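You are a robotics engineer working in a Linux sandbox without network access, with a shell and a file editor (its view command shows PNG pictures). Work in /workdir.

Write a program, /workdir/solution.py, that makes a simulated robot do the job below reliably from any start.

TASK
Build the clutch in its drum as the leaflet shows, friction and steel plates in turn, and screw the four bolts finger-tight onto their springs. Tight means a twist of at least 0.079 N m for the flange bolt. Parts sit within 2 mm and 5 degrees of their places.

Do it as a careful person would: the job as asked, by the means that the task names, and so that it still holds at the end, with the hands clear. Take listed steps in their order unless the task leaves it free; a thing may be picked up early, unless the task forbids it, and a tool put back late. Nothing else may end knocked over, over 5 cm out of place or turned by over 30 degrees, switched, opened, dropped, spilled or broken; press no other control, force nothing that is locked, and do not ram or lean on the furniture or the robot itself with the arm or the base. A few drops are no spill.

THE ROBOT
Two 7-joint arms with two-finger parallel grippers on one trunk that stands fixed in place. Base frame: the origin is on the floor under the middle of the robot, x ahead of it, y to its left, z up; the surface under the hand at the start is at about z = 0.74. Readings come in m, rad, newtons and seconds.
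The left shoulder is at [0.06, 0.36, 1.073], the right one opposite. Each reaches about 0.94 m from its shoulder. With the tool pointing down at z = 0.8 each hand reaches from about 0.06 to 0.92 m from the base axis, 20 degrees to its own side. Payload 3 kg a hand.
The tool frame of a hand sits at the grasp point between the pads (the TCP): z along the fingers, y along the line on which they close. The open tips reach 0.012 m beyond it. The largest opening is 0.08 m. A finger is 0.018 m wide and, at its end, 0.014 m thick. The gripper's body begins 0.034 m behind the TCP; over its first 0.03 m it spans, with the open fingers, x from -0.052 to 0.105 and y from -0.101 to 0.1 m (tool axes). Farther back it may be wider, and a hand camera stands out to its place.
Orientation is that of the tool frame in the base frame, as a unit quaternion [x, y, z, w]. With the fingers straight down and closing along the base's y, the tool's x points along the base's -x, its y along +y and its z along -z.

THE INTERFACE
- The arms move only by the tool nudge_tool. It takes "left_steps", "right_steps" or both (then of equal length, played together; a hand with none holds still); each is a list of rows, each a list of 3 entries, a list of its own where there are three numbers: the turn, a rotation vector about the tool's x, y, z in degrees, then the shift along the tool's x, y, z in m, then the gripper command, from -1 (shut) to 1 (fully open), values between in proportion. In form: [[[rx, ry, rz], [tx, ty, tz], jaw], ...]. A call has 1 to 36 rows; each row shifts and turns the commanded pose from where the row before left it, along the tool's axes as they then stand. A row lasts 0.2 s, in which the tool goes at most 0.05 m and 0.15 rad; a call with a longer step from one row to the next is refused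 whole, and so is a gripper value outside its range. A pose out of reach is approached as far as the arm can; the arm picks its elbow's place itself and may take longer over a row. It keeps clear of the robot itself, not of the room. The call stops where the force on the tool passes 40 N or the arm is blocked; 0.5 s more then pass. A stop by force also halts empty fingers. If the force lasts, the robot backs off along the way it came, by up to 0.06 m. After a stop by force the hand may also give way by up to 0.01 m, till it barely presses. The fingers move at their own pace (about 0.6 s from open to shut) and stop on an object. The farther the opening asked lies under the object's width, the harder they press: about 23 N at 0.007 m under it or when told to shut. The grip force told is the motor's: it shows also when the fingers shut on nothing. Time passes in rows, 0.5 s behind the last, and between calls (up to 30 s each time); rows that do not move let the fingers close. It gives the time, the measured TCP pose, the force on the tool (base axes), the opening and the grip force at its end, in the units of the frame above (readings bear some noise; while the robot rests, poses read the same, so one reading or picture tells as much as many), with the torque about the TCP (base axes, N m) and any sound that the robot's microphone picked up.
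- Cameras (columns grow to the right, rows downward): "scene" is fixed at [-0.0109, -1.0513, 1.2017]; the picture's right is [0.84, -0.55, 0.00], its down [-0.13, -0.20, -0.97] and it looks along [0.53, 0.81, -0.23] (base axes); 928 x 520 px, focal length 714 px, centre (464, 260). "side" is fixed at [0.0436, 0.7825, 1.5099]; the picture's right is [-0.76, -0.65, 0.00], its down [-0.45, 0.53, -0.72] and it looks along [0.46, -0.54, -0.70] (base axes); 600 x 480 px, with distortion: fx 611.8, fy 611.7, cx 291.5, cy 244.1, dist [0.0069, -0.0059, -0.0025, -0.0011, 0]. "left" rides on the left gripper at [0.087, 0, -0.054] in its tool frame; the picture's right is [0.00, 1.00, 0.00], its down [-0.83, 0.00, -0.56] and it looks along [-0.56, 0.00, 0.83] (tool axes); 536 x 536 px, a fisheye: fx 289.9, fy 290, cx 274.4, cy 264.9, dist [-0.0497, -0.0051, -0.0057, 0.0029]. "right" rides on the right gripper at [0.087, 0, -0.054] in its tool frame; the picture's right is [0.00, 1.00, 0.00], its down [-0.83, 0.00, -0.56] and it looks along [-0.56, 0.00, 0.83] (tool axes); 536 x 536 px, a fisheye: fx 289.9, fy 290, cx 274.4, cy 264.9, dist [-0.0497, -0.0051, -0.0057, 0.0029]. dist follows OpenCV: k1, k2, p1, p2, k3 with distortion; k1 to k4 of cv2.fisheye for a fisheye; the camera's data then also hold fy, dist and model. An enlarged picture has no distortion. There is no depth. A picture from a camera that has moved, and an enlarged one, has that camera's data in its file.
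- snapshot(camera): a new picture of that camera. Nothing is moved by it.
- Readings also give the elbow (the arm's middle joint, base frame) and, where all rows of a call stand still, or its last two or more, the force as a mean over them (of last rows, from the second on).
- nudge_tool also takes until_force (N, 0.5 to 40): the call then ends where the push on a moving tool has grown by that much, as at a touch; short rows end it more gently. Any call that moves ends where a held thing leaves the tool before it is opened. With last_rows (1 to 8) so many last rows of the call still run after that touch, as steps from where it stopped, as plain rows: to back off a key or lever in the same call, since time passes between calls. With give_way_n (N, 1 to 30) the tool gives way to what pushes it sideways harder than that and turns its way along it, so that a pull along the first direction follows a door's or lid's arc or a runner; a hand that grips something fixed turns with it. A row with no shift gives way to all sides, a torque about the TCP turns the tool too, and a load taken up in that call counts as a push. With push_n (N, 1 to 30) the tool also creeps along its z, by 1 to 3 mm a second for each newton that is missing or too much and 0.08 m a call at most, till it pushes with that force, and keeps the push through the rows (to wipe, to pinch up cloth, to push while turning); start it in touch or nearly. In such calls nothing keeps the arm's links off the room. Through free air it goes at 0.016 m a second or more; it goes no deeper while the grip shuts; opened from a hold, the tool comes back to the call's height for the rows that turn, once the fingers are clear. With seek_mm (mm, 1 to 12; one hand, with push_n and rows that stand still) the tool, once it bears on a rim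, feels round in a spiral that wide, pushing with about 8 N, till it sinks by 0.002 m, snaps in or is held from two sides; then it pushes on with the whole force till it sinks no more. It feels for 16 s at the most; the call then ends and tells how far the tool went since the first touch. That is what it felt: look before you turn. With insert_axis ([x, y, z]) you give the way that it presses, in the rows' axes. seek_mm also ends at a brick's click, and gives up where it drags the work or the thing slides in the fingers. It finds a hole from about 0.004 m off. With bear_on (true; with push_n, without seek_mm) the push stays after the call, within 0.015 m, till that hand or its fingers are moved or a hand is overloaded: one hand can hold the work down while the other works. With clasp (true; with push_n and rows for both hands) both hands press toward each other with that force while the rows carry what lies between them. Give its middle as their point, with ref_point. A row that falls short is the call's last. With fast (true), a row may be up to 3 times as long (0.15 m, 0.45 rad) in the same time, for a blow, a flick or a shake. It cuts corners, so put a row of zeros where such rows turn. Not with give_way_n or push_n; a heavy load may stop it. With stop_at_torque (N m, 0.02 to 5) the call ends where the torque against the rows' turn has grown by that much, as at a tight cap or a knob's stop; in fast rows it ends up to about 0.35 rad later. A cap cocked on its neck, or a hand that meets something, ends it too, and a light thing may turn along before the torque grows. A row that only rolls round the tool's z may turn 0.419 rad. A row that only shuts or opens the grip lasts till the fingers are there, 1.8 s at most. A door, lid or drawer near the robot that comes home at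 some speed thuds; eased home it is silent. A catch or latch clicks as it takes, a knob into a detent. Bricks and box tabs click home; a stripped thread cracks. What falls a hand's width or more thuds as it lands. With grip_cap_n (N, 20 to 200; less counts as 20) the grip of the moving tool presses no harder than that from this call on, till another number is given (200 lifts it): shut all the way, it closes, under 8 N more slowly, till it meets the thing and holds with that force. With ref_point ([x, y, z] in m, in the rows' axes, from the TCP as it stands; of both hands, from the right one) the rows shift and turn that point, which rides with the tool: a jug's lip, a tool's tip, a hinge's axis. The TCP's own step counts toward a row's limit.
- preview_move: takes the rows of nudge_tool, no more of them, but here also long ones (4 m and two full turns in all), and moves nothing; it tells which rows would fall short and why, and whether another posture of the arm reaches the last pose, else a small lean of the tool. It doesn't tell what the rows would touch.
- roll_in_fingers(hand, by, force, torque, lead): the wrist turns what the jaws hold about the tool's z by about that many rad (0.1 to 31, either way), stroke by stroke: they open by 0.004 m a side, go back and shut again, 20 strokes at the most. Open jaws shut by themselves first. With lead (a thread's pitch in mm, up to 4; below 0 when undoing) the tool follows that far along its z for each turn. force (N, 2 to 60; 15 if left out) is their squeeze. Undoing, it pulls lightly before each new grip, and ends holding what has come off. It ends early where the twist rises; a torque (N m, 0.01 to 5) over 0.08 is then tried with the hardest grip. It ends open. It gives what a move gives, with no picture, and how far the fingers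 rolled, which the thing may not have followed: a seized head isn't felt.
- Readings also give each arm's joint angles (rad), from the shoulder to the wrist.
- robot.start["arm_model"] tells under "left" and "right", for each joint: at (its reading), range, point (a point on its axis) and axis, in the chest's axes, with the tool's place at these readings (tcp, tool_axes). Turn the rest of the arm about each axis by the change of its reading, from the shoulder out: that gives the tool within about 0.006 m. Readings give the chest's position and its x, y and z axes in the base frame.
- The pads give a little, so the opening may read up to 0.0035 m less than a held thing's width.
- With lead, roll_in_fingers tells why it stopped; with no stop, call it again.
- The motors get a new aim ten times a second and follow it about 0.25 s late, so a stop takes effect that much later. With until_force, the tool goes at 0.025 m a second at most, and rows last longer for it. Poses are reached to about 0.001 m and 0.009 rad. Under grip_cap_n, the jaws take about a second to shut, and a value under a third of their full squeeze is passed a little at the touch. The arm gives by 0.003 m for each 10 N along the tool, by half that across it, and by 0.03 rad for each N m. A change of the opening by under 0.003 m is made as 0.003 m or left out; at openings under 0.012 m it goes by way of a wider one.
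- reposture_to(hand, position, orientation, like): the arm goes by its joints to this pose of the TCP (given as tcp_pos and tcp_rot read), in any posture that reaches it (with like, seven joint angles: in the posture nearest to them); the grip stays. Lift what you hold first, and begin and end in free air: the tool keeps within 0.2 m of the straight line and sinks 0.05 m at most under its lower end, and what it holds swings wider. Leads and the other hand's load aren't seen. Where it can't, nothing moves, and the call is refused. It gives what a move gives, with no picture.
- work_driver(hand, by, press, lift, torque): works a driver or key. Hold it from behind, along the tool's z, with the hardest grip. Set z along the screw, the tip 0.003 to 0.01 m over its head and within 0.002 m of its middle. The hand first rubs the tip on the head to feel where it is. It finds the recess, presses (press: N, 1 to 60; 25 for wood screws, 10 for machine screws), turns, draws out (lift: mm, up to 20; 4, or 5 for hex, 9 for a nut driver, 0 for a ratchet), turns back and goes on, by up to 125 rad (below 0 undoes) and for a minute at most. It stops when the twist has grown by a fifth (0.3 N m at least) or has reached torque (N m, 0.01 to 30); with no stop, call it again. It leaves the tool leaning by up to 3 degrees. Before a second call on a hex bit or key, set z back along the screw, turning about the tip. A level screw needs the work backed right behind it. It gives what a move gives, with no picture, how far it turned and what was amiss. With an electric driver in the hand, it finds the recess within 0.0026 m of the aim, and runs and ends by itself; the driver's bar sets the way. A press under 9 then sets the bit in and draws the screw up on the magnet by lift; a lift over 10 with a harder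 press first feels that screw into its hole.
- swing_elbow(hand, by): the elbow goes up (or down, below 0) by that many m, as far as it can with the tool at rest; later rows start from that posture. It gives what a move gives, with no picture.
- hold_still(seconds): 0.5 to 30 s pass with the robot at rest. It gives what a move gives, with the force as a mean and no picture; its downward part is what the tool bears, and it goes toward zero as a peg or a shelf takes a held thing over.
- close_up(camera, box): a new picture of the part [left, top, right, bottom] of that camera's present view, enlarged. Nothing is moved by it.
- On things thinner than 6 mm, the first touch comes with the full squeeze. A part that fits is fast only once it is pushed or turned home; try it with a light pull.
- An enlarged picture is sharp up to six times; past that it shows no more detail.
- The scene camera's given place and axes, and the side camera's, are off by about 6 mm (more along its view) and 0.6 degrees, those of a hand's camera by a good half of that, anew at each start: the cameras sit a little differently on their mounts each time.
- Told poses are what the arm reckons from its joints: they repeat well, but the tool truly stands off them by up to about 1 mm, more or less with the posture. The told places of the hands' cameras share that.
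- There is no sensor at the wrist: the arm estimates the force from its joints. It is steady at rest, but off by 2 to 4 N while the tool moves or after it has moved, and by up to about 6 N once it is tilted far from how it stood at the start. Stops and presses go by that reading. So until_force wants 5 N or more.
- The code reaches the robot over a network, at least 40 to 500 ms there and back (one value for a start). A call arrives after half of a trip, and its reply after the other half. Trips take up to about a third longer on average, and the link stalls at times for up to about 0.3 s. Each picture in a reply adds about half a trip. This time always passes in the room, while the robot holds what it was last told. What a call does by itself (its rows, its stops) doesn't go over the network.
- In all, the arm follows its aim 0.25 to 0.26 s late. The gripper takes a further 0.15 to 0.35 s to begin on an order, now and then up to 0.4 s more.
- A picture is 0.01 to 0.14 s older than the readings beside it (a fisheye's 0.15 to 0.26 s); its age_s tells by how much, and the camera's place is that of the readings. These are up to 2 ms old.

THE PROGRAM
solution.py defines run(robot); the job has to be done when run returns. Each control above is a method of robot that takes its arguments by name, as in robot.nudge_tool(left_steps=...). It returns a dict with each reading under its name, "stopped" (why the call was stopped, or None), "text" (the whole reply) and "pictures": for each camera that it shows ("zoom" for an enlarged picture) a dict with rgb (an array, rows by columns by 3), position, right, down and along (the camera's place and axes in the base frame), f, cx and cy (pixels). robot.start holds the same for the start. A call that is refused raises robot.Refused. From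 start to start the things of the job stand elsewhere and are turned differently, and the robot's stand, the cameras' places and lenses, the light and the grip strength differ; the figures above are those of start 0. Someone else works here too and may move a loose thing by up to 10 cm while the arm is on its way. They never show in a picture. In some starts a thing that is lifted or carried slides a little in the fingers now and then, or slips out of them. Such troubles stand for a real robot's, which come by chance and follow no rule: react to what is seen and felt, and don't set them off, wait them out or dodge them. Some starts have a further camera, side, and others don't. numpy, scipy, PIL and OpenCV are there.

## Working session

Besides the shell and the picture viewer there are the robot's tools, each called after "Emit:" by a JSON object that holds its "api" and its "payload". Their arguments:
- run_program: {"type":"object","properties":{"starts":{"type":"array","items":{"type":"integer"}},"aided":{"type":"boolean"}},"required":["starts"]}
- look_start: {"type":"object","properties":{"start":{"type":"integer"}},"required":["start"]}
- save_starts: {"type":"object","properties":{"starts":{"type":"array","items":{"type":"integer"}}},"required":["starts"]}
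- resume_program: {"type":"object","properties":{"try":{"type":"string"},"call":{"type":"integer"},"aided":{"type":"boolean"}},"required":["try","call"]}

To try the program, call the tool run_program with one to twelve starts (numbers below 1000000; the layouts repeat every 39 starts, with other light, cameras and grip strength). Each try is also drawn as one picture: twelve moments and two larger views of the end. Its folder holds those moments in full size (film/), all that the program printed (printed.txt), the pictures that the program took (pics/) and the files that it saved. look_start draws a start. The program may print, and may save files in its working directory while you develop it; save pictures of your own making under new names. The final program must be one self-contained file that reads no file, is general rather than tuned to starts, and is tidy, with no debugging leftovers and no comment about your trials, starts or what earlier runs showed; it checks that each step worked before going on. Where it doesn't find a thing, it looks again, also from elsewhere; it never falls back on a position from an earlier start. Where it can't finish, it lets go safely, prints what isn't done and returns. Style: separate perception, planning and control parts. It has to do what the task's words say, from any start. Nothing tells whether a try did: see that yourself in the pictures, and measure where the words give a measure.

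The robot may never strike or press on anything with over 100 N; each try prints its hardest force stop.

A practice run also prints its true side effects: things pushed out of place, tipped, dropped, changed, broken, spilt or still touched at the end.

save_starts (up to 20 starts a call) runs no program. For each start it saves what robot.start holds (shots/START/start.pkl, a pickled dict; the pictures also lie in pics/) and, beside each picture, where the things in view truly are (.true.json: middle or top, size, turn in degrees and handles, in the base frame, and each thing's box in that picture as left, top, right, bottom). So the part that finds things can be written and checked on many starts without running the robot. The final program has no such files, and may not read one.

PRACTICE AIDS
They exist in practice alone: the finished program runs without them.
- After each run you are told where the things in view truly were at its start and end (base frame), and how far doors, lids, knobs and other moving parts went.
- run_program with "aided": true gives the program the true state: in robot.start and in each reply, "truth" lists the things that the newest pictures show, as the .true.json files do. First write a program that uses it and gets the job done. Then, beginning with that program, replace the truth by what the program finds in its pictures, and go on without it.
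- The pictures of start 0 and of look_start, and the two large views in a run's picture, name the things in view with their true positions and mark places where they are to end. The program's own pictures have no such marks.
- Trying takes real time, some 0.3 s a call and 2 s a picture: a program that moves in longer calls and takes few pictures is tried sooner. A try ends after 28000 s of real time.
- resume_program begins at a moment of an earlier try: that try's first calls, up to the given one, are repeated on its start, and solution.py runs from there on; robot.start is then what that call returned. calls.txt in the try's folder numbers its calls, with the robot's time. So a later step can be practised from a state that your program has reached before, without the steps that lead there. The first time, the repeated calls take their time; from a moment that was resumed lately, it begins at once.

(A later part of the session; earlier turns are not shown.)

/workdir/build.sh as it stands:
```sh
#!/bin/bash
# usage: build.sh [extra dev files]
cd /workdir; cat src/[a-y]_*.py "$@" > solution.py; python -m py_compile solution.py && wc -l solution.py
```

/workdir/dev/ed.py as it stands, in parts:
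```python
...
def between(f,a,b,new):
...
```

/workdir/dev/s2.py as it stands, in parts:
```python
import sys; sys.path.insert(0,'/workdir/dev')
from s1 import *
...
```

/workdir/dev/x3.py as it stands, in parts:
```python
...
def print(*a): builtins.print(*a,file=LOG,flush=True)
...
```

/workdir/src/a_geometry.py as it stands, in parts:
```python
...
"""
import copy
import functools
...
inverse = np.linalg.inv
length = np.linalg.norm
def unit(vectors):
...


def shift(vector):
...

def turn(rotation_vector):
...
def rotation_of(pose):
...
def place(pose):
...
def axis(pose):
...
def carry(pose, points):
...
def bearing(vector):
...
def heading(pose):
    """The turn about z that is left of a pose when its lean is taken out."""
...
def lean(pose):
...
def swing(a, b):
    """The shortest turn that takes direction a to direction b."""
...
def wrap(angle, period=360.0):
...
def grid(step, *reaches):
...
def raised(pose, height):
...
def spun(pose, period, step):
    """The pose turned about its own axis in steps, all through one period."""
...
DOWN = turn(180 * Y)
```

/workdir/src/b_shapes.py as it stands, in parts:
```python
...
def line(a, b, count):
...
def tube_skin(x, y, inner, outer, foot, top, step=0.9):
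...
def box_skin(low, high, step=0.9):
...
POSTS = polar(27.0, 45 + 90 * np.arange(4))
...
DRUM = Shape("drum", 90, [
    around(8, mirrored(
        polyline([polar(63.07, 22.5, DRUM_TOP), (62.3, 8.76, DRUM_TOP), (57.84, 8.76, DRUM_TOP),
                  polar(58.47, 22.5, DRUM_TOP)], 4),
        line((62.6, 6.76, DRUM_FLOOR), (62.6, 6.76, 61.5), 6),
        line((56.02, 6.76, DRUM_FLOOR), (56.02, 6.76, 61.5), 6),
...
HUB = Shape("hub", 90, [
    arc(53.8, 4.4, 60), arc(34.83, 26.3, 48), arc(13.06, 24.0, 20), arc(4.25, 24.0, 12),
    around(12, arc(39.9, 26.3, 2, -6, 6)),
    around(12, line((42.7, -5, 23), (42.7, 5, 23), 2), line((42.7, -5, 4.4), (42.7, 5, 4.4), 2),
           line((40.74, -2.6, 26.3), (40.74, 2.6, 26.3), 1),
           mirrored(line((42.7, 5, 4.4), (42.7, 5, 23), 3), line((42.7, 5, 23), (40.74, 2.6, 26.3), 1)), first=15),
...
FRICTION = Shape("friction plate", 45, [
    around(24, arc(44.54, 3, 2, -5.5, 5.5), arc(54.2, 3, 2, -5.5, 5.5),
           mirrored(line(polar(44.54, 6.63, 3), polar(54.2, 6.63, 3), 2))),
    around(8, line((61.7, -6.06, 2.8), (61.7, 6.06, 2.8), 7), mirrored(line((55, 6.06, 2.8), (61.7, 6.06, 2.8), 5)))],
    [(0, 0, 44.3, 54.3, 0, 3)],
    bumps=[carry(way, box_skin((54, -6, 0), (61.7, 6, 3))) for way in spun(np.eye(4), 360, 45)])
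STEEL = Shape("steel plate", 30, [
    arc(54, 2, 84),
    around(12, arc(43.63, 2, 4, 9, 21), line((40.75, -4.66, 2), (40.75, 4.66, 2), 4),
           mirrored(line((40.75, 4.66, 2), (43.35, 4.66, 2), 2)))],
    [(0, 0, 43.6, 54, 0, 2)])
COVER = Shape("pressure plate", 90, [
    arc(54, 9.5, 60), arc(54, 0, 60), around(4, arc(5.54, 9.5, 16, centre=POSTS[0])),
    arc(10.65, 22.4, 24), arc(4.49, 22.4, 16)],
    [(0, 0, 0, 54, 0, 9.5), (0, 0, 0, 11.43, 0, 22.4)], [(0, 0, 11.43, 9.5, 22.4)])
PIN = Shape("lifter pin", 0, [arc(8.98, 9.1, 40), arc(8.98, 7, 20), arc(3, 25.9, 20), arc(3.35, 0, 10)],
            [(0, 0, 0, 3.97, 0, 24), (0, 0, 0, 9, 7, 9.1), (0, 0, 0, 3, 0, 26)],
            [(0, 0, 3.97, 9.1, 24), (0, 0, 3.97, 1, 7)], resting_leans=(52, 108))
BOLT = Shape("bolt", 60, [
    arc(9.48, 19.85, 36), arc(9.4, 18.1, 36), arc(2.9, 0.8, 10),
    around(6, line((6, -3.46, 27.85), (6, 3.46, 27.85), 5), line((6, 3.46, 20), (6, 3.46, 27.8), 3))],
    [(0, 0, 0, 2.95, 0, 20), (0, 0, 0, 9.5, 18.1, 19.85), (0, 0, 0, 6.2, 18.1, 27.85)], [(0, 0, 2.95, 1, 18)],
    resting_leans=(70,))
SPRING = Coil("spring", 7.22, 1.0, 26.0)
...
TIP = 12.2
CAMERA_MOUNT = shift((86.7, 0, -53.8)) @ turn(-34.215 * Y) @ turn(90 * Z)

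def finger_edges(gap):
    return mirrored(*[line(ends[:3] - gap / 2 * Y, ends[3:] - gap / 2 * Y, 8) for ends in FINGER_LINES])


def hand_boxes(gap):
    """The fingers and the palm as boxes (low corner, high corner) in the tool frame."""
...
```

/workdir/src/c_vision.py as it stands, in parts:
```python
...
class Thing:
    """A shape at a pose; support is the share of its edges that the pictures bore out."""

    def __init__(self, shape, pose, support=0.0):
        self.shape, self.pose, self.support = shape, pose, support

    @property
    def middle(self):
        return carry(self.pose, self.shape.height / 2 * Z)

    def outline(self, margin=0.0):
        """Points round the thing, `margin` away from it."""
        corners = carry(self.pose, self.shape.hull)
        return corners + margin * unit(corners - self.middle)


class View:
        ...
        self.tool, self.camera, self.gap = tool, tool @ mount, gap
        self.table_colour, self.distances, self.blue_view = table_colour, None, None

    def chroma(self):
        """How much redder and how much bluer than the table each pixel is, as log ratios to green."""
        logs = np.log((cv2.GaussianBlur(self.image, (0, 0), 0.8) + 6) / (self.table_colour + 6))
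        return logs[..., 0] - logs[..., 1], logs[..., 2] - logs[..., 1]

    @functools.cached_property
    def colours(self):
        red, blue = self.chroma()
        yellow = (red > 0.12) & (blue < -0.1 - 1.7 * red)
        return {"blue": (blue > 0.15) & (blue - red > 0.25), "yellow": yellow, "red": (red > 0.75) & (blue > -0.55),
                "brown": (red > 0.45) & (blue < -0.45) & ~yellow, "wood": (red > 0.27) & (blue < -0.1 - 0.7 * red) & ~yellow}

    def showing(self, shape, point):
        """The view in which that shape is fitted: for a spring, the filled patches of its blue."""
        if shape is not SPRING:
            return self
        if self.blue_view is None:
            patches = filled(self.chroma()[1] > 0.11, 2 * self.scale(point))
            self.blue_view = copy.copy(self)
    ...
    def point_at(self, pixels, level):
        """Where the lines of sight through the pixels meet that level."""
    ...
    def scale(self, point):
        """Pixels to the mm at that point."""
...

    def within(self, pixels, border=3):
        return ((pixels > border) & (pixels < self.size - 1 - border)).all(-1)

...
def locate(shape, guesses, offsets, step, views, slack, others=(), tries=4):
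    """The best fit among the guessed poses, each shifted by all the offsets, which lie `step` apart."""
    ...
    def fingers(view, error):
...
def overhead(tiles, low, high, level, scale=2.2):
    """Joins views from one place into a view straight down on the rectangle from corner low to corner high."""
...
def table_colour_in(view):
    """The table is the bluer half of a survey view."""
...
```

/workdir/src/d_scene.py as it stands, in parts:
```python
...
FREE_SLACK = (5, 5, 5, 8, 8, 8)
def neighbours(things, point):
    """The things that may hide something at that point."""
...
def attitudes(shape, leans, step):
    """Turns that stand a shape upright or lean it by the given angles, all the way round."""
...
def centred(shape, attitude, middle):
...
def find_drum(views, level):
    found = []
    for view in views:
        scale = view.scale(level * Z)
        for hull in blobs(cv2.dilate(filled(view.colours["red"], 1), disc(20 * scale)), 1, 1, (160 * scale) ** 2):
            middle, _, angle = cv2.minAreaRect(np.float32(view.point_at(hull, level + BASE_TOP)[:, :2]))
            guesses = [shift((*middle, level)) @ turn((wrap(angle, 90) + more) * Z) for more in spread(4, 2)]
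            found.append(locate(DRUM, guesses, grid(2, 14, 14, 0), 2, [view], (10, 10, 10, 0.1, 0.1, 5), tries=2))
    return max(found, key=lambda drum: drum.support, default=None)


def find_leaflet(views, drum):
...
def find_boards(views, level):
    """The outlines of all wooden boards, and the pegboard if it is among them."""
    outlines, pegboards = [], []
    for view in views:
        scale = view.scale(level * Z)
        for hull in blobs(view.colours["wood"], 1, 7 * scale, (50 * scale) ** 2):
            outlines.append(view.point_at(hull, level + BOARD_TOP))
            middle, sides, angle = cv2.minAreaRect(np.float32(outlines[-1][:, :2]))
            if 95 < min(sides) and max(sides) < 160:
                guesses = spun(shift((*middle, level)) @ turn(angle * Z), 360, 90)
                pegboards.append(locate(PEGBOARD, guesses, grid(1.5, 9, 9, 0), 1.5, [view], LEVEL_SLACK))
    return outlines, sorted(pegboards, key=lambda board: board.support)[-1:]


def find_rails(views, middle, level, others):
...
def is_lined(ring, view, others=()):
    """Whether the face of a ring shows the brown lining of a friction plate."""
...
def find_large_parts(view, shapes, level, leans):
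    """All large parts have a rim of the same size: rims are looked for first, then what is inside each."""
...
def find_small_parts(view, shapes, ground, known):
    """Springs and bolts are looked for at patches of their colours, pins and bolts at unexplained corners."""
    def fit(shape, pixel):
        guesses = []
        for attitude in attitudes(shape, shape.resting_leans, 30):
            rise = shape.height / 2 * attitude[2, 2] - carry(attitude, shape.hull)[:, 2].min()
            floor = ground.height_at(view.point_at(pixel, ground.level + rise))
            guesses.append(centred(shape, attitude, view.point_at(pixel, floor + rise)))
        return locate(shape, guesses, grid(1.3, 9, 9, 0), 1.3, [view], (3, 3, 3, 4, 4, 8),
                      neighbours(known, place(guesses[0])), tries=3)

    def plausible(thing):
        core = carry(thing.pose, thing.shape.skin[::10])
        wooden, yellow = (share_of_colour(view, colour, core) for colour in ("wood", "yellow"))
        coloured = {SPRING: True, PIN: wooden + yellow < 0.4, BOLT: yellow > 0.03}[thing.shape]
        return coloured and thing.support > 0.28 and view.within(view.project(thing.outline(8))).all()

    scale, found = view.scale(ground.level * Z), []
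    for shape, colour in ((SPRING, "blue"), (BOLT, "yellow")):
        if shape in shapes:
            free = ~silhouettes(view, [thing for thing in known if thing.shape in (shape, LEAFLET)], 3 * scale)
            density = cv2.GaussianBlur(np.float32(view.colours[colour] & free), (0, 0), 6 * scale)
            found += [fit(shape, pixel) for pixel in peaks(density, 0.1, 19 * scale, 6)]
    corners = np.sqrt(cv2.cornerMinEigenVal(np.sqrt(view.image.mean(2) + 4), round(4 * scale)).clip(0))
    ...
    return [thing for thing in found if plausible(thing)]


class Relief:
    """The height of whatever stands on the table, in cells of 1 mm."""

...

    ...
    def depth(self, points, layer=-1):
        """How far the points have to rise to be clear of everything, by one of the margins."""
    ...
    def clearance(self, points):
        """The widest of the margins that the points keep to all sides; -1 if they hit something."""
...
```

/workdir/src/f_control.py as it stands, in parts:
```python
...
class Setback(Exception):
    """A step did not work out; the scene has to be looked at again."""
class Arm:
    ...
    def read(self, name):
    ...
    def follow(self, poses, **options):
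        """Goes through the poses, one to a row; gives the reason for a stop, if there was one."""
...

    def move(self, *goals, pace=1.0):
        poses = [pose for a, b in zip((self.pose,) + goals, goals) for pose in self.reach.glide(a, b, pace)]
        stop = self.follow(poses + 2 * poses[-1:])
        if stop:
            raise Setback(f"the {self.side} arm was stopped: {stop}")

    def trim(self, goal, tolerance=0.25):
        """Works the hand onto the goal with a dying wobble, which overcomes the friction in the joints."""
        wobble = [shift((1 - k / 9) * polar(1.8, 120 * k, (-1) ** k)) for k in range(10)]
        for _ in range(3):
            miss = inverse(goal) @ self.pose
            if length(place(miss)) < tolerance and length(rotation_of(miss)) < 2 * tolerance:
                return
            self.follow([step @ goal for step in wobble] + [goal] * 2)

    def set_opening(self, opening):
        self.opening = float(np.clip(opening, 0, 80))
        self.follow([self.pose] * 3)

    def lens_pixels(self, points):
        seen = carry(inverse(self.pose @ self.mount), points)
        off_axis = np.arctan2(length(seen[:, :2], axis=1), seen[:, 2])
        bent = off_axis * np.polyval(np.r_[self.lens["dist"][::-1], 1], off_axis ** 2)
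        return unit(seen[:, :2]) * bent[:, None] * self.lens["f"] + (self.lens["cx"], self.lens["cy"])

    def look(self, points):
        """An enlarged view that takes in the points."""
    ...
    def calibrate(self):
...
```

View /tmp/a.png

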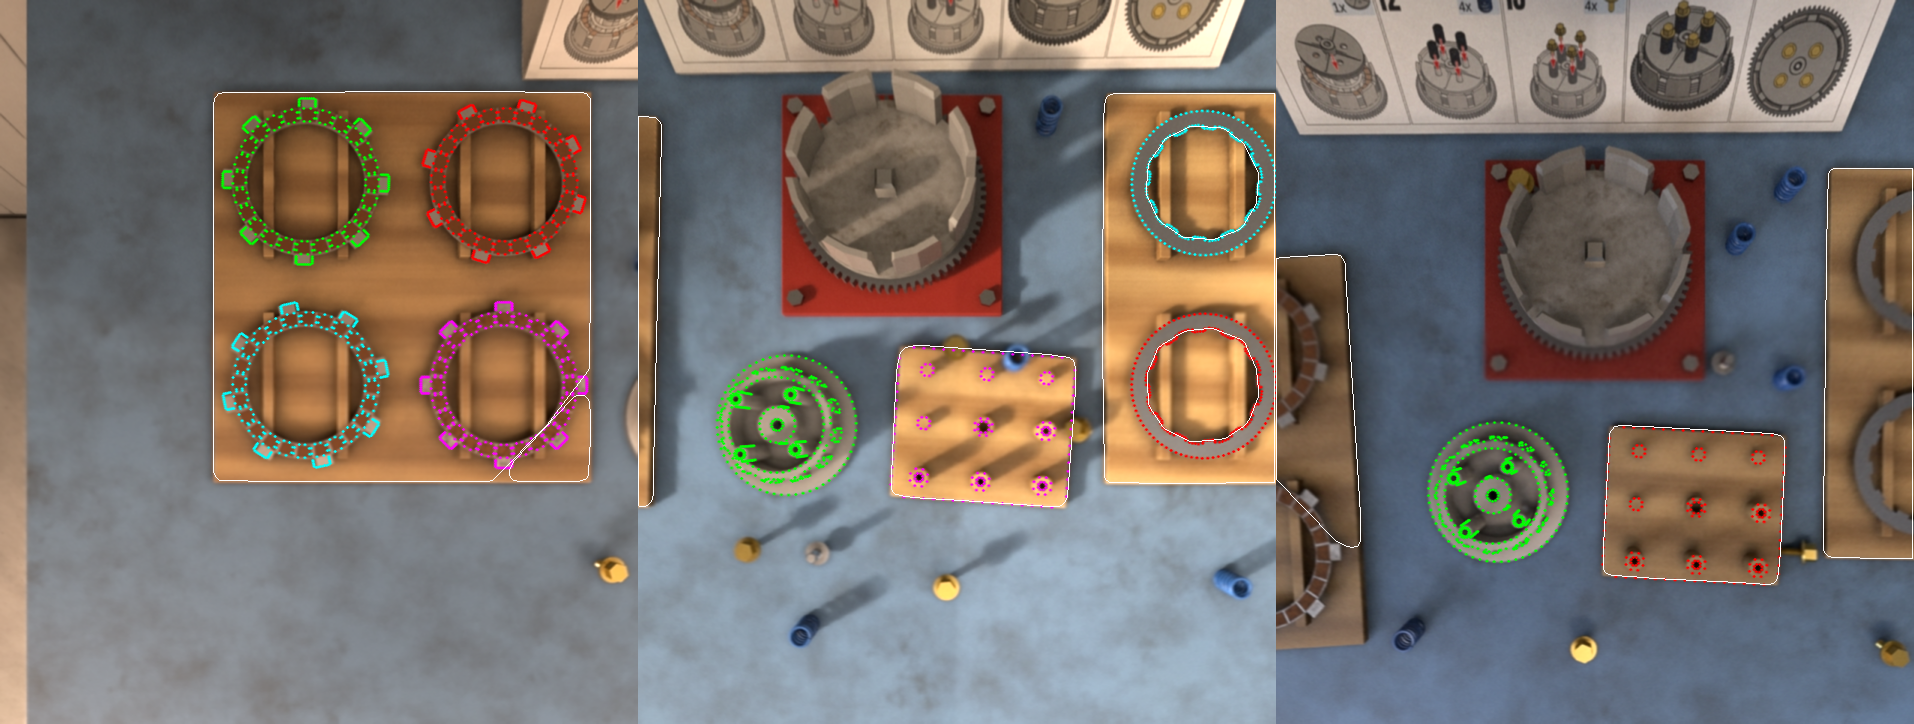

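```bash
cd /workdir && python - <<'E'
import sys; sys.path.insert(0,'dev'); from ed import *
sub('src/d_scene.py','''["wood"], 1, 7 * scale,''','''["wood"], 7 * scale, 7 * scale,''')
sub('src/d_scene.py','view.scale(level * Z)','view.scale_at(level)',0)
sub('src/d_scene.py','view.scale(ground.level * Z)','view.scale_at(ground.level)',0)
sub('src/c_vision.py','''    def within(self''','''    def scale_at(self, level):
        return self.scale(self.point_at(self.size / 2, level))

    def within(self''')
sub('src/d_scene.py','''class Relief:''','''def recognise(thing, views, others):
    """A thing's exact pose from close views: about as it was thought to lie, or else in any attitude."""
    shape = thing.shape
    near = grid(1.5, 8, 8, 9) if shape.small else grid(2, 6, 6, 8)
    fit = locate(shape, spun(thing.pose, shape.period, 12 if shape.small else 3), near, 1.5, views, FREE_SLACK, others)
    if fit.support > (0.7 if shape.small else 0.55):
        return fit
    if shape.small:
        ways, step = attitudes(shape, np.arange(18, 91 if shape is SPRING else 181, 18), 18), 1.8
    else:
        ways, step = [way @ shift(-place(fit.pose)) @ fit.pose for way in map(turn, grid(6, 12, 12, 0))], 2.5
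    guesses = [centred(shape, way, thing.middle) for way in ways]
    other = locate(shape, guesses, grid(step, 11, 11, 15), step, views, FREE_SLACK, others, tries=8)
    other = locate(shape, spun(other.pose, shape.period, 4), np.zeros((1, 3)), 1.0, views, FREE_SLACK, others)
    return max(fit, other, key=lambda found: found.support)


def recognise_held(shape, hold, view):
    """A thing between the fingers, where it may have slid along the pads or turned on them."""
    spins = spun(hold, shape.period, 12) if shape is BOLT else [hold]
    rolls = (0, -5, 5) if shape in (FRICTION, STEEL) else (0,)
    guesses = [view.tool @ turn((roll, pitch, 0)) @ spin for spin in spins for roll in rolls for pitch in spread(9, 3)]
    return locate(shape, guesses, grid(1, 5, 1, 8) @ view.tool[:3, :3].T, 1, [view], FREE_SLACK)


class Relief:''')
open('src/d_scene.py','a').write('''

class Scene:
    """What is known of the table: its fixtures, the loose parts, and the parts that are built in."""

    def __init__(self):
        self.level, self.drum, self.leaflet = 740.0, None, None
        self.boards, self.pegboards, self.rails, self.loose, self.built = [], [], [], [], []

    def things(self, but=None):
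        things = [self.drum, self.leaflet] + self.pegboards + self.rails + self.built + self.loose
        return [thing for thing in things if thing and thing is not but]

    def relief(self, but=None):
        return Relief(self.level, self.boards, self.things(but))
''')
sub('src/b_shapes.py','''def finger_edges(gap):''','''HAND_SKIN = np.vstack([box_skin(low, high, step) for low, high, step in [
    ((-25, -104, -60), (25, 104, -32), 5.5), ((-35, -107, -112), (35, 104, -60), 9), ((-55, -16, -88), (-26, 16, -44), 5.5),
    ((-48, -104, -160), (48, 92, -108), 12), ((-55, -55, -270), (55, 55, -160), 20)]]
    + [carry(CAMERA_MOUNT, box_skin((-16, -16, -34), (16, 16, 0), 5.5))])


def finger_edges(gap):''')
open('src/b_shapes.py','a').write('''

@functools.cache
def finger_skin(gap):
    return np.vstack([box_skin(*box, 2.5 if box[1, 2] > 0 else 4.0) for box in hand_boxes(gap)[:-1]])
''')
E
cat > src/e_planning.py <<'E'


# ======================================================================================
# Planning: where the parts belong, how they can be gripped, and where the hands can go
# ======================================================================================

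ORDER = [HUB] + 3 * [FRICTION, STEEL] + [FRICTION, PIN, COVER] + 4 * [SPRING] + 4 * [BOLT]

# Heights over the drum's foot: where a part is lined up, where it is let go, and how far short of that it may stop.
Fitting = collections.namedtuple("Fitting", "hover release short")
FITTINGS = {HUB: Fitting(72, 33.1, 2), FRICTION: Fitting(87, 68.5, 2), STEEL: Fitting(87, 68.5, 2),
            PIN: Fitting(64, 50.6, 3), COVER: Fitting(86, 54.2, 3), SPRING: Fitting(87, 63.8, 6), BOLT: Fitting(95, 77.2, 1.5)}
STACK_FOOT, PLATE_PITCH, BOLT_HOME = 37.3, {FRICTION: 2.9, STEEL: 1.7}, 71.3

Grasp = collections.namedtuple("Grasp", "cost tool width")
Transfer = collections.namedtuple("Transfer", "cost grasp start goal")


def seats(shape, built):
    """Where the next part of that shape may come to rest, in the drum's frame. Posts are served crosswise."""
    if shape in PLATE_PITCH:
        return [shift((STACK_FOOT + sum(PLATE_PITCH.get(thing.shape, 0) for thing in built)) * Z)]
    if shape not in (SPRING, BOLT):
        return [shift(FITTINGS[shape].release * Z)]
    taken = [place(thing.seat) * (1, 1, 0) for thing in built if thing.shape is shape]
    free = [post for post in POSTS if all(length(post - other) > 5 for other in taken)]
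    return [shift(post + FITTINGS[shape].release * Z) for post in ([-taken[0]] if shape is BOLT and len(taken) == 1 else free)]


def pinch(lowest, pitch, aside=0.0, reach=0.0, roll=0.0):
    """A tool pose in a part's frame: the fingers come down to `lowest`, their middle is `aside` off the grip line."""
    middle = lowest + 8 * np.cos(np.radians(pitch)) + 9 * abs(np.sin(np.radians(pitch)))
    return shift((np.sign(pitch) * aside, reach, middle)) @ DOWN @ turn((roll, pitch, 0)) @ shift((8 - TIP) * Z)


@functools.cache
def grasps(shape):
    """The ways to grip a shape, the surest first. Each holds for every turn in which the shape looks alike."""
    if shape in PLATE_PITCH:
        reach, width = (52.5, 17.5) if shape is FRICTION else (47.4, 13.2)
        found = [Grasp(cost + abs(roll) / 2 + abs(pitch) / 3, pinch(lowest, pitch, 0, reach, roll) @ way, width)
                 for lowest, cost in ((-2.5, 0), (-1, 3), (0.6, 12)) for roll in (0, -6, 6) for pitch in (0, -10, 10)
                 for way in spun(np.eye(4), 360, 180) if lowest < -2 or not (pitch or roll)]
    elif shape.small:
        width, depths = {PIN: (7.9, (13, 10, 17)), SPRING: (16.4, (15, 19, 11, 7)), BOLT: (12.0, (20.5, 22.5))}[shape]
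        found = [Grasp(abs(pitch) / 12 + aside / 3 + abs(lowest - depths[0]) / 3, pinch(lowest, pitch, aside), width)
                 for lowest in depths for pitch in spread(63, 7) for aside in ((0, 2, 4, 6, 8) if abs(pitch) > 20 else (0,))]
    elif shape is HUB:
        found = [Grasp(abs(pitch) / 6, turn(45 * Z) @ pinch(29.8, pitch), 64.4) for pitch in spread(21, 7)]
    else:
        found = [Grasp(abs(pitch) / 10, pinch(14.8, pitch), 22.9) for pitch in spread(42, 7)]
    return sorted(found, key=lambda grasp: grasp.cost)


def alike_poses(shape, pose, step):
    """All poses in which the shape offers the same hold to the fingers."""
    if shape.small and lean(pose) > 10:
        pose = pose @ turn(bearing(pose[2, :2]) * Z)
    ends = [pose] + [pose @ shift(shape.height * Z) @ DOWN] * (shape in (SPRING, FRICTION, STEEL))
    return [way for end in ends if lean(end) < 125 for way in spun(end, 360, step if shape.small else shape.period)]


def way_in(part, tool):
    """The direction in which the open fingers can leave a part, or come to it."""
    way = Z + 0.5 * axis(part)
    return unit(way - tool[:3, 1] * (way @ tool[:3, 1]))


def free_spots(relief, radius):
    """A few open places on the table that both hands reach."""
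    spots = grid(20, 100, 180, 0) + (480, 0, relief.level + 1)
    room = sum(relief.depth(spots[:, None] + tube_skin(0, 0, 0, radius + more, 0, 0, 8)) < 0 for more in (15, 40, 70, 110))
    merit, found = np.where(room > 0, room - length(spots[:, :2] - (480, 0), axis=1) / 300, 0), []
    while merit.max() > 0 and len(found) < 3:
        found.append(spots[merit.argmax()] - Z)
        merit[length(spots - found[-1], axis=1) < 70] = 0
    return found


def rests(shape, scene, relief, slant):
    """Poses in which a part can be set down at that slant, to be gripped anew. Plates go on empty rails if they can."""
    if shape in PLATE_PITCH:
        return [rails.pose @ turn(angle * Z) for rails in scene.rails for angle in (0, -8, 8)
                if relief.depth(carry(raised(rails.pose, 2), shape.skin[::5]), 2) < 0]
    attitude = turn(slant * Y)
    return [raised(shift(spot) @ attitude, -carry(attitude, shape.hull)[:, 2].min()) @ way
            for spot in free_spots(relief, shape.radius) for way in spun(np.eye(4), 0 if shape.small else 90, 30)]


def hand_pose(point, yaw, pitch=0.0):
    return shift(point) @ turn(yaw * Z) @ DOWN @ turn(pitch * Y)


class Reach:
    """What one arm can reach, and its straight ways between poses."""

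    STRETCH, WRIST_BACK, WRIST_ASIDE, ROLL = 719.4, 206.8, 88.0, 160.0
    BALL = unit(box_skin((-1, -1, -1), (1, 1, 1), 0.4))

    def __init__(self, start, side):
        self.shoulder = 1000 * np.add(start["chest position"], start["arm_model"][side]["point"][0])
        self.outward = 1 if side == "left" else -1

    def middle_yaw(self, point):
        """The yaw of the hand at which the last joint stands in the middle of its range."""
        return bearing(point - self.shoulder) - 45 * self.outward

    def yaw(self, tool):
        middle = self.middle_yaw(place(tool))
        return middle + wrap(heading(tool @ DOWN) - middle)

    def wrist(self, tool):
        """The point where forearm and wrist meet, and the way to it from the tool's axis."""
        centre = place(tool) - self.WRIST_BACK * axis(tool)
        inward = unit(self.shoulder - centre - axis(tool) * ((self.shoulder - centre) @ axis(tool)))
        return centre + self.WRIST_ASIDE * inward, inward

    def skin(self, tool, opening):
        """Points on the fingers, the hand and the wrist."""
        joint, inward = self.wrist(tool)
        across = 75 * np.cross(inward, axis(tool))
        return np.vstack([carry(tool, finger_skin(round(opening))), carry(tool, HAND_SKIN),
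                          joint + 70 * self.BALL, joint + across + 50 * self.BALL, joint - across + 50 * self.BALL])

    def strain(self, tool):
        """Near 0 where the arm is at ease, more towards its limits, and infinite beyond them."""
        tilt = np.degrees(np.arccos(np.clip(-tool[2, 2], -1, 1)))
        spare = self.STRETCH - length(self.wrist(tool)[0] - self.shoulder)
        roll = abs(self.yaw(tool) - self.middle_yaw(place(tool))) + tilt / 3
        if spare < 3 or roll > self.ROLL or tilt > 64:
            return np.inf
        return 25 / spare + max(0, roll - 120) / 30 + (tilt / 40) ** 2

    def glide(self, start, goal, pace=1.0):
        """Poses for the rows of a straight move that starts and ends softly."""
        ends = [np.r_[place(tool), rotation_of(swing(-Z, axis(tool))), self.yaw(tool)] for tool in (start, goal)]
        change = ends[1] - ends[0]
        count = int(max(length(change[:3]) / 30, (length(change[3:6]) + abs(change[6])) / 5.2) / pace) + 1
        shares = (1 - np.cos(np.pi * np.arange(1, count + 1) / count)) / 2
        return [shift(at[:3]) @ turn(at[3:6]) @ turn(at[6] * Z) @ DOWN for at in ends[0] + shares[:, None] * change]


class Planner:
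    """Chooses poses and ways for one arm among the things on the table."""

    CROWDING = {8: 0, 5: 0.3, 3: 1, 2: 2, 1: 4, 0: 8, -1: np.inf}

    def __init__(self, reach, relief):
        self.reach, self.relief = reach, relief

    def cost(self, tool, opening):
        strain = self.reach.strain(tool)
        return strain if np.isinf(strain) else strain + self.CROWDING[self.relief.clearance(self.reach.skin(tool, opening))]

    def opening(self, tool, width):
        """How far to open the fingers round something of that width."""
        return min((width + more for more in (14, 10, 6)), key=lambda opening: self.cost(tool, opening) - opening / 10)

    def pick_cost(self, thing, start, grasp):
        tool = start @ grasp.tool
        if abs(tool[2, 1]) > 0.36:
            return np.inf
        cost = self.cost(tool, grasp.width + 6) + 6 * abs(tool[2, 1])
        if np.isfinite(cost) and lean(start) > 5:
            cost = max(cost, *(self.cost(shift(way * way_in(start, tool)) @ tool, grasp.width + 6) for way in (8, 16, 25)))
        off_flats = abs(wrap(bearing(thing.pose[:3, :3].T @ tool[:3, 1]), 60)) if thing.shape is BOLT else 0
        return cost + off_flats / 12 + abs(self.reach.yaw(tool)) / 300

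    def transfer(self, thing, goals):
        """The best way to take a thing to one of the goals in a single grip, or None."""
        shape, best = thing.shape, Transfer(np.inf, None, None, None)
        starts = alike_poses(shape, thing.pose, 10)
        ends = [end for goal in goals for end in (alike_poses(shape, goal, 15) if lean(goal) < 10 else
                                                  [shift(place(goal)) @ way @ shift(-place(goal)) @ roll
                                                   for way in spun(np.eye(4), 360, 30) for roll in spun(goal, 360, 180)])]
        for grasp in grasps(shape):
            if grasp.cost >= best.cost or not (starts and ends):
                break
            picks = [grasp.cost + self.pick_cost(thing, start, grasp) for start in starts]
            if min(picks) < best.cost:
                puts = [self.cost(end @ grasp.tool, grasp.width + 6) + abs(self.reach.yaw(end @ grasp.tool)) / 120 for end in ends]
                if min(picks) + min(puts) < best.cost:
                    best = Transfer(min(picks) + min(puts), grasp, starts[np.argmin(picks)], ends[np.argmin(puts)])
        return best if best.grasp else None

    def viewpoints(self, points, distance, yaw):
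        """The cost of looking at the points, and two hand poses side by side that show them best."""
        def cost(tool):
            sight = unit(place(tool @ CAMERA_MOUNT) - points)
            hidden = self.relief.depth(points[:, None] + sight[:, None] * np.arange(5, 110, 2)[:, None], 0) > 0
            return self.cost(raised(tool, -15), 80) + self.reach.strain(tool) + 8 * hidden.mean() + abs(self.reach.yaw(tool) - yaw) / 150

        back = shift(-place(CAMERA_MOUNT) - distance * axis(turn(-17 * Y)))
        pairs = [[hand_pose(points.mean(0), yaw + more, pitch) @ back @ shift(aside * Y) for aside in (-48, 48)]
                 for more in range(-180, 180, 30) for pitch in (0, 15, -15, -30)]
        return min(((cost(pair[0]) + cost(pair[1]), pair) for pair in pairs), key=lambda option: option[0])

    def route(self, start, goal, opening, load):
        """Corners of a way up, over and down to the goal that keeps the hand and its load above everything."""
        def at(tool, height):
            return raised(tool, max(0, height - tool[2, 3]))

        options = []
        for inward in (0, 90, 180):
            corners = [start] + [shift(-inward * X) @ end for end in (start, goal) if inward] + [goal]
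            tools = [start] + [tool for a, b in zip(corners, corners[1:]) for tool in self.reach.glide(a, b, 0.4)]
            height = 18 + max(tool[2, 3] + self.relief.depth(np.vstack([self.reach.skin(tool, opening), carry(tool, load)]))
                              for tool in tools)
            overreach = sum(np.isinf(self.reach.strain(at(tool, height))) for tool in tools)
            options.append((height + inward / 2 + 50 * overreach, [at(corner, height) for corner in corners] + [goal]))
        return min(options, key=lambda option: option[0])[1]
E
python - <<'E'
import sys; sys.path.insert(0,'/workdir/dev'); from ed import *
sub('src/a_geometry.py','import copy','import collections\nimport copy')
sub('src/c_vision.py','''    """A shape at a pose; support is the share of its edges that the pictures bore out."""

    def __init__(self, shape, pose, support=0.0):
        self.shape, self.pose, self.support = shape, pose, support''','''    """A shape at a pose. Support is the share of its edges that the pictures bore out; seat is its place in the drum."""

    def __init__(self, shape, pose, support=0.0, seat=None):
        self.shape, self.pose, self.support, self.seat = shape, pose, support, seat''')
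between('src/f_control.py','    def move(self','    def trim(','''    def move(self, *goals, pace=1.0):
        poses = [pose for a, b in zip((self.pose,) + goals, goals) for pose in self.reach.glide(a, b, pace)]
        stop = self.follow(poses + 2 * poses[-1:])
        miss = inverse(goals[-1]) @ self.pose
        if stop or length(place(miss)) > 12 or length(rotation_of(miss)) > 5:
            raise Setback(f"the {self.side} arm did not arrive: {stop or 'it fell short'}")

    def feel_to(self, goal, force=7):
        """Goes slowly towards the goal, and stops at a touch."""
        stop = self.follow(self.reach.glide(self.pose, goal, 0.12), until_force=force)
        if stop and "left the tool" in stop:
            raise Setback(stop)

    def seek(self, radius):
        """Lets the held part feel for its hole, straight down."""
        self.follow([self.pose] * 3, push_n=8, seek_mm=radius, insert_axis=(-self.pose[2, :3]).tolist())

    def screw(self, angle, torque):
        """Turns a bolt with the fingers; gives the reason for a stop, if there was one."""
        self.reading = self.robot.roll_in_fingers(hand=self.side, by=angle, torque=torque, lead=float(np.sign(angle)))
        self.opening = self.gap
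        return self.reading["stopped"]

''')
E
cat > src/g_job.py <<'E'


# ======================================================================================
# The job
# ======================================================================================

class Job:
    FINGER_TIGHT = 0.16
    NO_LOAD = np.zeros((0, 3))

    def __init__(self, robot):
        self.left, self.right = self.arms = Arm(robot, "left"), Arm(robot, "right")
        self.scene = Scene()

    # Getting about

    def travel(self, arm, goal, load=NO_LOAD, but=None):
        route = Planner(arm.reach, self.scene.relief(but)).route(arm.pose, goal, max(arm.opening, arm.gap), load)
        arm.move(*route, pace=0.7 if len(load) else 1.0)

    def park(self, arm):
        berth = hand_pose((620, 560 * arm.reach.outward, self.scene.level + 310), 0)
        if length(place(berth) - place(arm.pose)) > 20:
            self.travel(arm, berth)

    def make_room_for(self, arm):
        self.park(self.right if arm is self.left else self.left)

    # Looking

    def overhead_view(self, arm, middle, aside):
        """A view straight down on a strip of the table."""
        level, tiles = self.scene.level, []
        eye = np.array([600, middle + aside, level + 390])
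        for rows, pitch in (((865,), 0), ((635, 405), 24)):
            if arm.table_colour is None and not tiles:
                arm.move(hand_pose(eye, 0, pitch) @ shift(-place(arm.mount)))
                arm.calibrate()
            self.travel(arm, hand_pose(eye, 0, pitch) @ shift(-place(arm.mount)))
            tiles += [arm.look(grid(1, 1, 1, 0) * (120, 132, 0) + (x, middle + y, level)) for x in rows for y in (-127, 127)]
        view = overhead(tiles, np.array([290, middle - 255]), np.array([980, middle + 255]), level, 1.7)
        arm.table_colour = view.table_colour = table_colour_in(view)
        return view

    def close_views(self, thing, margin, arm=None, yaw=0.0):
        """Two views of a thing from side by side, by that arm or by the one that sees it best."""
        framed = thing.outline(margin)
        distance = 130 + 1.1 * length(framed - thing.middle, axis=1).max()
        points = carry(thing.pose, thing.shape.skin[::len(thing.shape.skin) // 60])
        relief = self.scene.relief(thing)
        options = [(*Planner(one.reach, relief).viewpoints(points, distance, yaw), one) for one in self.arms]
        cost, poses, arm = min(options, key=lambda option: option[0] + 6 * (option[2] is not (arm or self.left)))
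        if np.isinf(cost):
            raise Setback(f"no hand can look at the {thing.shape.name}")
        self.make_room_for(arm)
        views = []
        for pose in sorted(poses, key=lambda pose: length(place(pose) - place(arm.pose))):
            self.travel(arm, pose)
            if arm.opening < 80:
                arm.set_opening(80)
            views.append(arm.look(framed))
        return views

    def inspect(self, thing, arm=None, yaw=0.0):
        """Corrects a loose thing's pose from close views, and tells whether it is there."""
        views = self.close_views(thing, 16, arm, yaw)
        found = recognise(thing, views, neighbours(self.scene.things(thing), thing.middle))
        if found.support > 0.45:
            thing.pose, thing.support = found.pose, found.support
        return found.support > 0.45

    def survey(self, aside=0.0):
        """Finds anew what lies on the table."""
        scene = self.scene
        for arm in self.arms:
            arm.opening = 80
        views = [self.overhead_view(self.left, 520, aside), self.overhead_view(self.right, -220, aside)]
        self.park(self.right)
        views.append(self.overhead_view(self.left, 150, aside))
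        if not scene.drum:
            drum = find_drum(views, scene.level)
            if not drum or drum.support < 0.45:
                raise Setback("the drum is not in view")
            scene.drum, scene.leaflet = drum, find_leaflet(views, drum)
        round_drum = self.close_views(scene.drum, 25)
        if not scene.built:
            scene.drum = locate(DRUM, [scene.drum.pose], grid(1, 4, 4, 6), 1, round_drum, (5, 5, 5, 0.001, 0.001, 2))
            scene.level = scene.drum.pose[2, 3] - 0.4
        wanted = collections.Counter(ORDER[len(scene.built):])
        scene.boards, scene.pegboards = find_boards(views, scene.level)
        scene.loose = []
        large = [shape for shape in wanted if not shape.small]
        self.take_stock([thing for view in views if large
                         for thing in find_large_parts(view, large, scene.level, (15, 30, 45) if aside else ())], wanted)
        plates = [thing for thing in scene.loose if thing.shape in PLATE_PITCH]
        rails = [find_rails([min(views, key=lambda view: abs(view.camera[1, 3] - thing.pose[1, 3]))], place(thing.pose),
                            scene.level, neighbours(plates, thing.middle)) for thing in scene.rails or plates]
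        scene.rails = [thing for thing in rails if thing.support > 0.4]
        small, ground = [shape for shape in wanted if shape.small], scene.relief()
        self.take_stock([thing for view in views + round_drum
                         for thing in find_small_parts(view, small, ground, scene.things())], wanted)

    def take_stock(self, sightings, wanted):
        """Enters the best sightings as loose parts, as many as are wanted; doubtful ones get a close look first."""
        def is_new(thing):
            return all(length(thing.middle - other.middle) > (13 if thing.shape.small else 30)
                       for other in self.scene.loose + self.scene.built
                       if other is not thing and other.shape.small == thing.shape.small)

        def doubtful(thing):
            return thing.support < (0.62 if thing.shape.small else 0.5) or lean(thing.pose) > 10

        for thing in sorted(sightings, key=lambda thing: doubtful(thing) - thing.support):
            if is_new(thing) and sum(other.shape is thing.shape for other in self.scene.loose) < wanted[thing.shape]:
                self.scene.loose.append(thing)
                if doubtful(thing) and not (self.inspect(thing) and is_new(thing)):
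                    self.scene.loose.remove(thing)

    # Moving parts

    def plan(self, thing, to_seat=True):
        """The next move for a thing: its arm, its transfer, and whether that ends in the drum. None if there is none."""
        scene, relief, options = self.scene, self.scene.relief(thing), []
        aims = [(0, [scene.drum.pose @ seat for seat in seats(thing.shape, scene.built)])] * to_seat
        aims += [(7, rests(thing.shape, scene, relief, 0))]
        aims += [(20, rests(thing.shape, scene, relief, slant)) for slant in thing.shape.resting_leans[:1] if lean(thing.pose) > 45]
        for detour, goals in aims:
            for arm in self.arms:
                extra = detour + 2 * (arm is self.right)
                if all(extra < option[0] for option in options):
                    transfer = Planner(arm.reach, relief).transfer(thing, goals)
                    options += [(transfer.cost + extra, arm, transfer, not detour)] if transfer else []
        return min(options, key=lambda option: option[0], default=(np.inf, None, None, False))

    def pick(self, arm, thing, transfer):
        """Grips and lifts a thing; gives its pose in the hand."""
        tool, width = transfer.start @ transfer.grasp.tool, transfer.grasp.width
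        ready = shift(25 * way_in(transfer.start, tool)) @ tool
        self.make_room_for(arm)
        arm.opening = Planner(arm.reach, self.scene.relief(thing)).opening(tool, width)
        self.travel(arm, ready)
        arm.trim(ready, 0.4)
        view, others = arm.look(thing.outline(8)), neighbours(self.scene.things(thing), thing.middle)
        seen = locate(thing.shape, [thing.pose], grid(1, 3, 3, 0), 1, [view], FREE_SLACK, others, tries=2)
        arm.feel_to(tool)
        if length(place(arm.pose) - place(tool)) > 2.5:
            raise Setback(f"the fingers met something on their way to the {thing.shape.name}")
        arm.set_opening(0)
        if not width - 3.5 < arm.gap < width + 2.2:
            raise Setback(f"the fingers did not close on the {thing.shape.name}")
        hold = inverse(arm.pose) @ transfer.start
        hold = shift(-carry(hold, place(transfer.grasp.tool))[1] * Y) @ hold
        self.scene.loose.remove(thing)
        arm.move(raised(arm.pose, 30), pace=0.3)
        return hold

    def check_hold(self, arm, shape, hold):
        """The pose in the hand as the camera sees it now."""
        view = arm.look(Thing(shape, arm.pose @ hold).outline(9))
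        held = recognise_held(shape, hold, view)
        if held.support < 0.4:
            raise Setback(f"the {shape.name} is not in the hand as it should be")
        seen = inverse(view.tool) @ held.pose
        return seen @ turn(-heading(inverse(hold) @ seen) * Z) if shape.small else seen

    def set_down(self, arm, shape, hold, goal):
        self.travel(arm, raised(goal, 22) @ inverse(hold), carry(hold, shape.skin[::20]))
        hold = self.check_hold(arm, shape, hold)
        arm.move(raised(goal, 10) @ inverse(hold), pace=0.5)
        arm.trim(raised(goal, 10) @ inverse(hold))
        arm.feel_to(raised(goal, -0.5) @ inverse(hold), 6)
        self.scene.loose.append(Thing(shape, arm.pose @ hold))
        self.let_go(arm, self.scene.loose[-1])
        return self.scene.loose[-1]

    def let_go(self, arm, thing):
        arm.set_opening(Planner(arm.reach, self.scene.relief(thing)).opening(raised(arm.pose, 2), arm.gap + 1))
        arm.move(shift(25 * way_in(thing.pose, arm.pose)) @ arm.pose, pace=0.3)

    def insert(self, arm, shape, hold, seat):
        """Lines a held part up over its seat and lowers it as far as the fingers can take it."""
        scene, fitting = self.scene, FITTINGS[shape]

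        def tool_at(height, drum):
            return drum.pose @ raised(seat, height - seat[2, 3]) @ inverse(hold)

        self.travel(arm, tool_at(fitting.hover + 4, scene.drum), carry(hold, shape.skin[::20]))
        for _ in range(3):
            hold = self.check_hold(arm, shape, hold)
            drum = locate(DRUM, [scene.drum.pose], grid(1, 2, 2, 1), 1, [arm.look(scene.drum.outline())],
                          (1, 1, 1, 0.001, 0.001, 0.5), scene.built + [Thing(shape, arm.pose @ hold)], tries=1)
            if drum.support < 0.4 or length(place(drum.pose) - place(scene.drum.pose)) > 3:
                drum = scene.drum
            arm.move(tool_at(fitting.hover, drum), pace=0.5)
            arm.trim(tool_at(fitting.hover, drum))
            end = tool_at(fitting.release, drum)
            arm.feel_to(raised(end, 0 if shape in PLATE_PITCH else -1))
            if arm.pose[2, 3] > end[2, 3] + fitting.short and shape not in PLATE_PITCH:
                arm.seek(3)
            if arm.pose[2, 3] < end[2, 3] + fitting.short:
                return Thing(shape, arm.pose @ hold)
            arm.move(raised(arm.pose, tool_at(fitting.hover, drum)[2, 3] - arm.pose[2, 3]), pace=0.3)
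        raise Setback(f"the {shape.name} does not go into its place")

    def tighten(self, arm):
        for _ in range(5):
            stop = arm.screw(31, self.FINGER_TIGHT)
            if stop:
                return "torque asked" in stop
        return False

    def verify(self, shape, seat):
        """Looks whether the part sits in its seat, and enters it as built in if it does."""
        scene = self.scene
        expected = Thing(shape, scene.drum.pose @ seat, seat=seat)
        views, others = self.close_views(expected, 16), [scene.drum] + scene.built
        found = locate(shape, spun(expected.pose, shape.period * shape.small, 12), grid(1, 2, 2, 12) + 10 * Z, 1, views, FREE_SLACK, others)
        miss = inverse(expected.pose) @ found.pose
        if found.support < 0.4 or length(found.middle - expected.middle) > 2.2 or lean(miss) > (6 if shape.small else 2):
            raise Setback(f"the {shape.name} does not sit in its place")
        if shape in PLATE_PITCH and is_lined(found.pose, views[0], others) != (shape is FRICTION):
            raise Setback(f"the {shape.name} is not on top of the stack")
        scene.built.append(expected)

    def fit_part(self, shape):
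        """Brings one part of that shape into the clutch."""
        things = [thing for thing in self.scene.loose if thing.shape is shape]
        if not things:
            raise Setback(f"no {shape.name} was seen")
        plans = {thing: self.plan(thing) for thing in things}
        thing = min(things, key=lambda thing: plans[thing][0] - 100 * (shape is SPRING and lean(thing.pose) > 45))
        _, arm, transfer, _ = plans[thing]
        for _ in range(4):
            if not self.inspect(thing, arm, arm.reach.yaw(transfer.start @ transfer.grasp.tool) if arm else 0):
                raise Setback(f"the {shape.name} is no longer where it was")
            _, arm, transfer, final = self.plan(thing)
            if not transfer:
                raise Setback(f"the {shape.name} cannot be gripped")
            hold = self.pick(arm, thing, transfer)
            if final:
                seat = inverse(self.scene.drum.pose) @ transfer.goal
                placed = self.insert(arm, shape, hold, seat)
                if shape is BOLT:
                    self.tighten(arm)
                    seat = raised(seat, BOLT_HOME - seat[2, 3])
                self.let_go(arm, placed)
                return self.verify(shape, seat)
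            thing = self.set_down(arm, shape, hold, transfer.goal)
            _, arm, transfer, _ = self.plan(thing)
        raise Setback(f"the {shape.name} cannot be brought to the drum")
E
cat > dev/debug.py <<'E'


import pickle, time as _time, traceback
np.set_printoptions(precision=1, suppress=True, linewidth=200)
_LOG = open('log.txt', 'w'); _N = [0, 0]; _TR = [None]
def _f(x): return f'{x:.2f}' if isinstance(x, (float, np.floating)) else '(' + ' '.join(f'{v:.1f}' for v in x.ravel()) + ')' if isinstance(x, np.ndarray) else x
def log(*a): print(f'c{_N[1]}', *map(_f, a), file=_LOG, flush=True)
def six(T): return np.r_[place(T), rotation_of(T)]
def pos(T): return np.r_[place(T), heading(T), lean(T)]
def _save(v, pic, mount, side):
    v.n = _N[0]; _N[0] += 1
    pickle.dump(dict(pic=pic, png=cv2.imencode('.png', np.uint8(np.clip(v.rgb, 0, 255))[..., ::-1])[1], tool=v.tool, mount=mount, gap=v.gap, side=side, tc=v.table_colour, truth=_TR[0]), open(f'v{v.n:03d}.pkl', 'wb'))
def _wrap(cls, name, after=None, before=None):
    old = getattr(cls, name) if cls else globals()[name]
    def new(*a, **k):
        if before: before(*a, **k)
        r = old(*a, **k)
        if after: after(r, *a, **k)
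        return r
    setattr(cls, name, new) if cls else globals().__setitem__(name, new)
_pic = lambda v: dict(f=v.focal, cx=v.centre[0] + .5, cy=v.centre[1] + .5)
_wrap(Arm, 'look', lambda v, s, *a: _save(v, _pic(v), s.mount, s.side))
_wrap(Job, 'overhead_view', lambda v, s, arm, *a: _save(v, _pic(v), inverse(v.tool) @ v.camera, arm.side))
_FITS = []; _Q = [0]
def _true(th):
    c = [t for t in (_TR[0] or []) if isinstance(t, dict) and th.shape.name in t.get('name', '') and 'centre' in t]
    if not c: return ''
    t = min(c, key=lambda t: length(np.array(t['centre']) * 1000 - th.middle)); d = th.middle - np.array(t['centre']) * 1000
    return f"err{_f(d)} T{t.get('tilt')}" if length(d) < 30 else ''
def _fit(r, shape, guesses, offsets, step, views, *a, **k):
    if not _Q[0]: log('    fit', len(_FITS), shape.name[:6], [v.n for v in views], pos(r.pose), 's', r.support, _true(r))
    _FITS.append((shape.name, r.pose, [v.n for v in views], r.support, guesses[len(guesses) // 2])); pickle.dump(_FITS, open('fits.pkl', 'wb'))
_wrap(None, 'locate', _fit)
for _n in ('find_small_parts', 'find_large_parts', 'find_rails', 'find_boards'): _wrap(None, _n, lambda *a, **k: _Q.__setitem__(0, 0), lambda *a, **k: _Q.__setitem__(0, 1))
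_wrap(Arm, 'calibrate', lambda r, s: log('cal', s.side, r, six(s.mount @ inverse(CAMERA_MOUNT))))
_wrap(Arm, 'feel_to', lambda r, s, g, *a: log('    feel', s.side[0], 'miss', place(s.pose) - place(g), 'F', s.read('wrist_force'), 'j', s.read('joint angles')))
_wrap(Arm, 'seek', lambda r, s, *a: log('    seek', place(s.pose), s.read('wrist_force')), lambda s, *a: log('    seek from', place(s.pose)))
_wrap(Job, 'survey', lambda r, s, *a: log('SURVEY level', s.scene.level, 'rails', len(s.scene.rails), *[f'{t.shape.name[:3]}({t.middle[0]:.0f},{t.middle[1]:.0f},L{lean(t.pose):.0f},{t.support:.2f})' for t in s.scene.loose]))
_wrap(Job, 'pick', lambda r, s, arm, th, t: log('    held gap', arm.gap), lambda s, arm, th, t: log('  pick', arm.side, 'cost', t.cost, 'grasp', t.grasp.cost, pos(t.start @ t.grasp.tool @ DOWN), '->', pos(t.goal @ t.grasp.tool @ DOWN)))
_wrap(Job, 'check_hold', lambda r, s, arm, shape, hold: log('    slid', np.r_[place(r) - place(hold), rotation_of(r @ inverse(hold))]))
def _state(s):
    sc = s.scene; T = lambda t: t and (t.shape.name, t.pose, t.support, t.seat)
    d = {k: [T(t) for t in v] if k != 'boards' and isinstance(v, list) else T(v) if isinstance(v, Thing) else v for k, v in vars(sc).items()}
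    pickle.dump((d, [(a.mount, a.table_colour, a.opening) for a in s.arms]), open(f'state{_N[1]}.pkl', 'wb'))
def _restore(s, blob):
    d, arms = pickle.loads(blob); S = {x.name: x for x in globals().values() if isinstance(x, Shape)}; T = lambda t: Thing(S[t[0]], *t[1:])
    for k, v in d.items(): setattr(s.scene, k, [T(t) for t in v] if k != 'boards' and isinstance(v, list) else T(v) if isinstance(v, tuple) else v)
    for a, x in zip(s.arms, arms): a.mount, a.table_colour, a.opening = x
_wrap(Job, 'fit_part', None, lambda s, shape: (_state(s), log('PART', len(s.scene.built), shape.name, 't', s.left.robot.last['time'], 'cpu', _time.process_time())))
_STATE = None
_init = Job.__init__
def _init2(s, robot):
    if _STATE: _N[1] = _STATE[0]
    _init(s, Spy(robot))
    if _STATE: _restore(s, _STATE[1])
Job.__init__ = _init2
_wrap(Setback, '__init__', lambda r, s, *a: log('SETBACK', *a))
class Spy:
    def __init__(s, robot):
        s.robot = robot; s.start = s.last = dict(robot.start); s.Refused = robot.Refused
        if 'left' not in s.start['pictures'] or 'left_tcp_pos' not in s.start:
            r = {h: s.snapshot(camera=h) for h in ('left', 'right')}
            s.start = {**s.start, **s.hold_still(seconds=0.5), 'pictures': {h: r[h]['pictures'][h] for h in r}}
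    def __getattr__(s, name):
        def call(**k):
            _N[1] += 1
            try: r = getattr(s.robot, name)(**k)
            except s.Refused as e: log('REFUSED', name, e); raise
            if 'time' in r: s.last = r
            if r.get('truth'): _TR[0] = r['truth']
            extra = {a: b for a, b in r.items() if b is not None and a not in ('pictures', 'text', 'truth', 'time') and not any(w in a for w in ('tcp_', 'joint', 'elbow', 'chest', '_torque', 'wrist', 'finger_gap', 'grasp_force'))}
            if r.get('stopped') or name == 'roll_in_fingers' or 'seek_mm' in k or any('sound' in x or 'heard' in x for x in r): log('    !', name, extra)
            return r
        return call
E
cat > dev/r1.py <<'E'
def run(robot):
    job=Job(robot)
    try:
        if not _STATE: job.survey()
        for shape in ORDER[len(job.scene.built):]: job.fit_part(shape)
        for a in job.arms: job.park(a)
        log('DONE')
    except Exception: log(traceback.format_exc()[-700:])
E
./build.sh dev/debug.py dev/r1.py
```

```text
1478 solution.py
```

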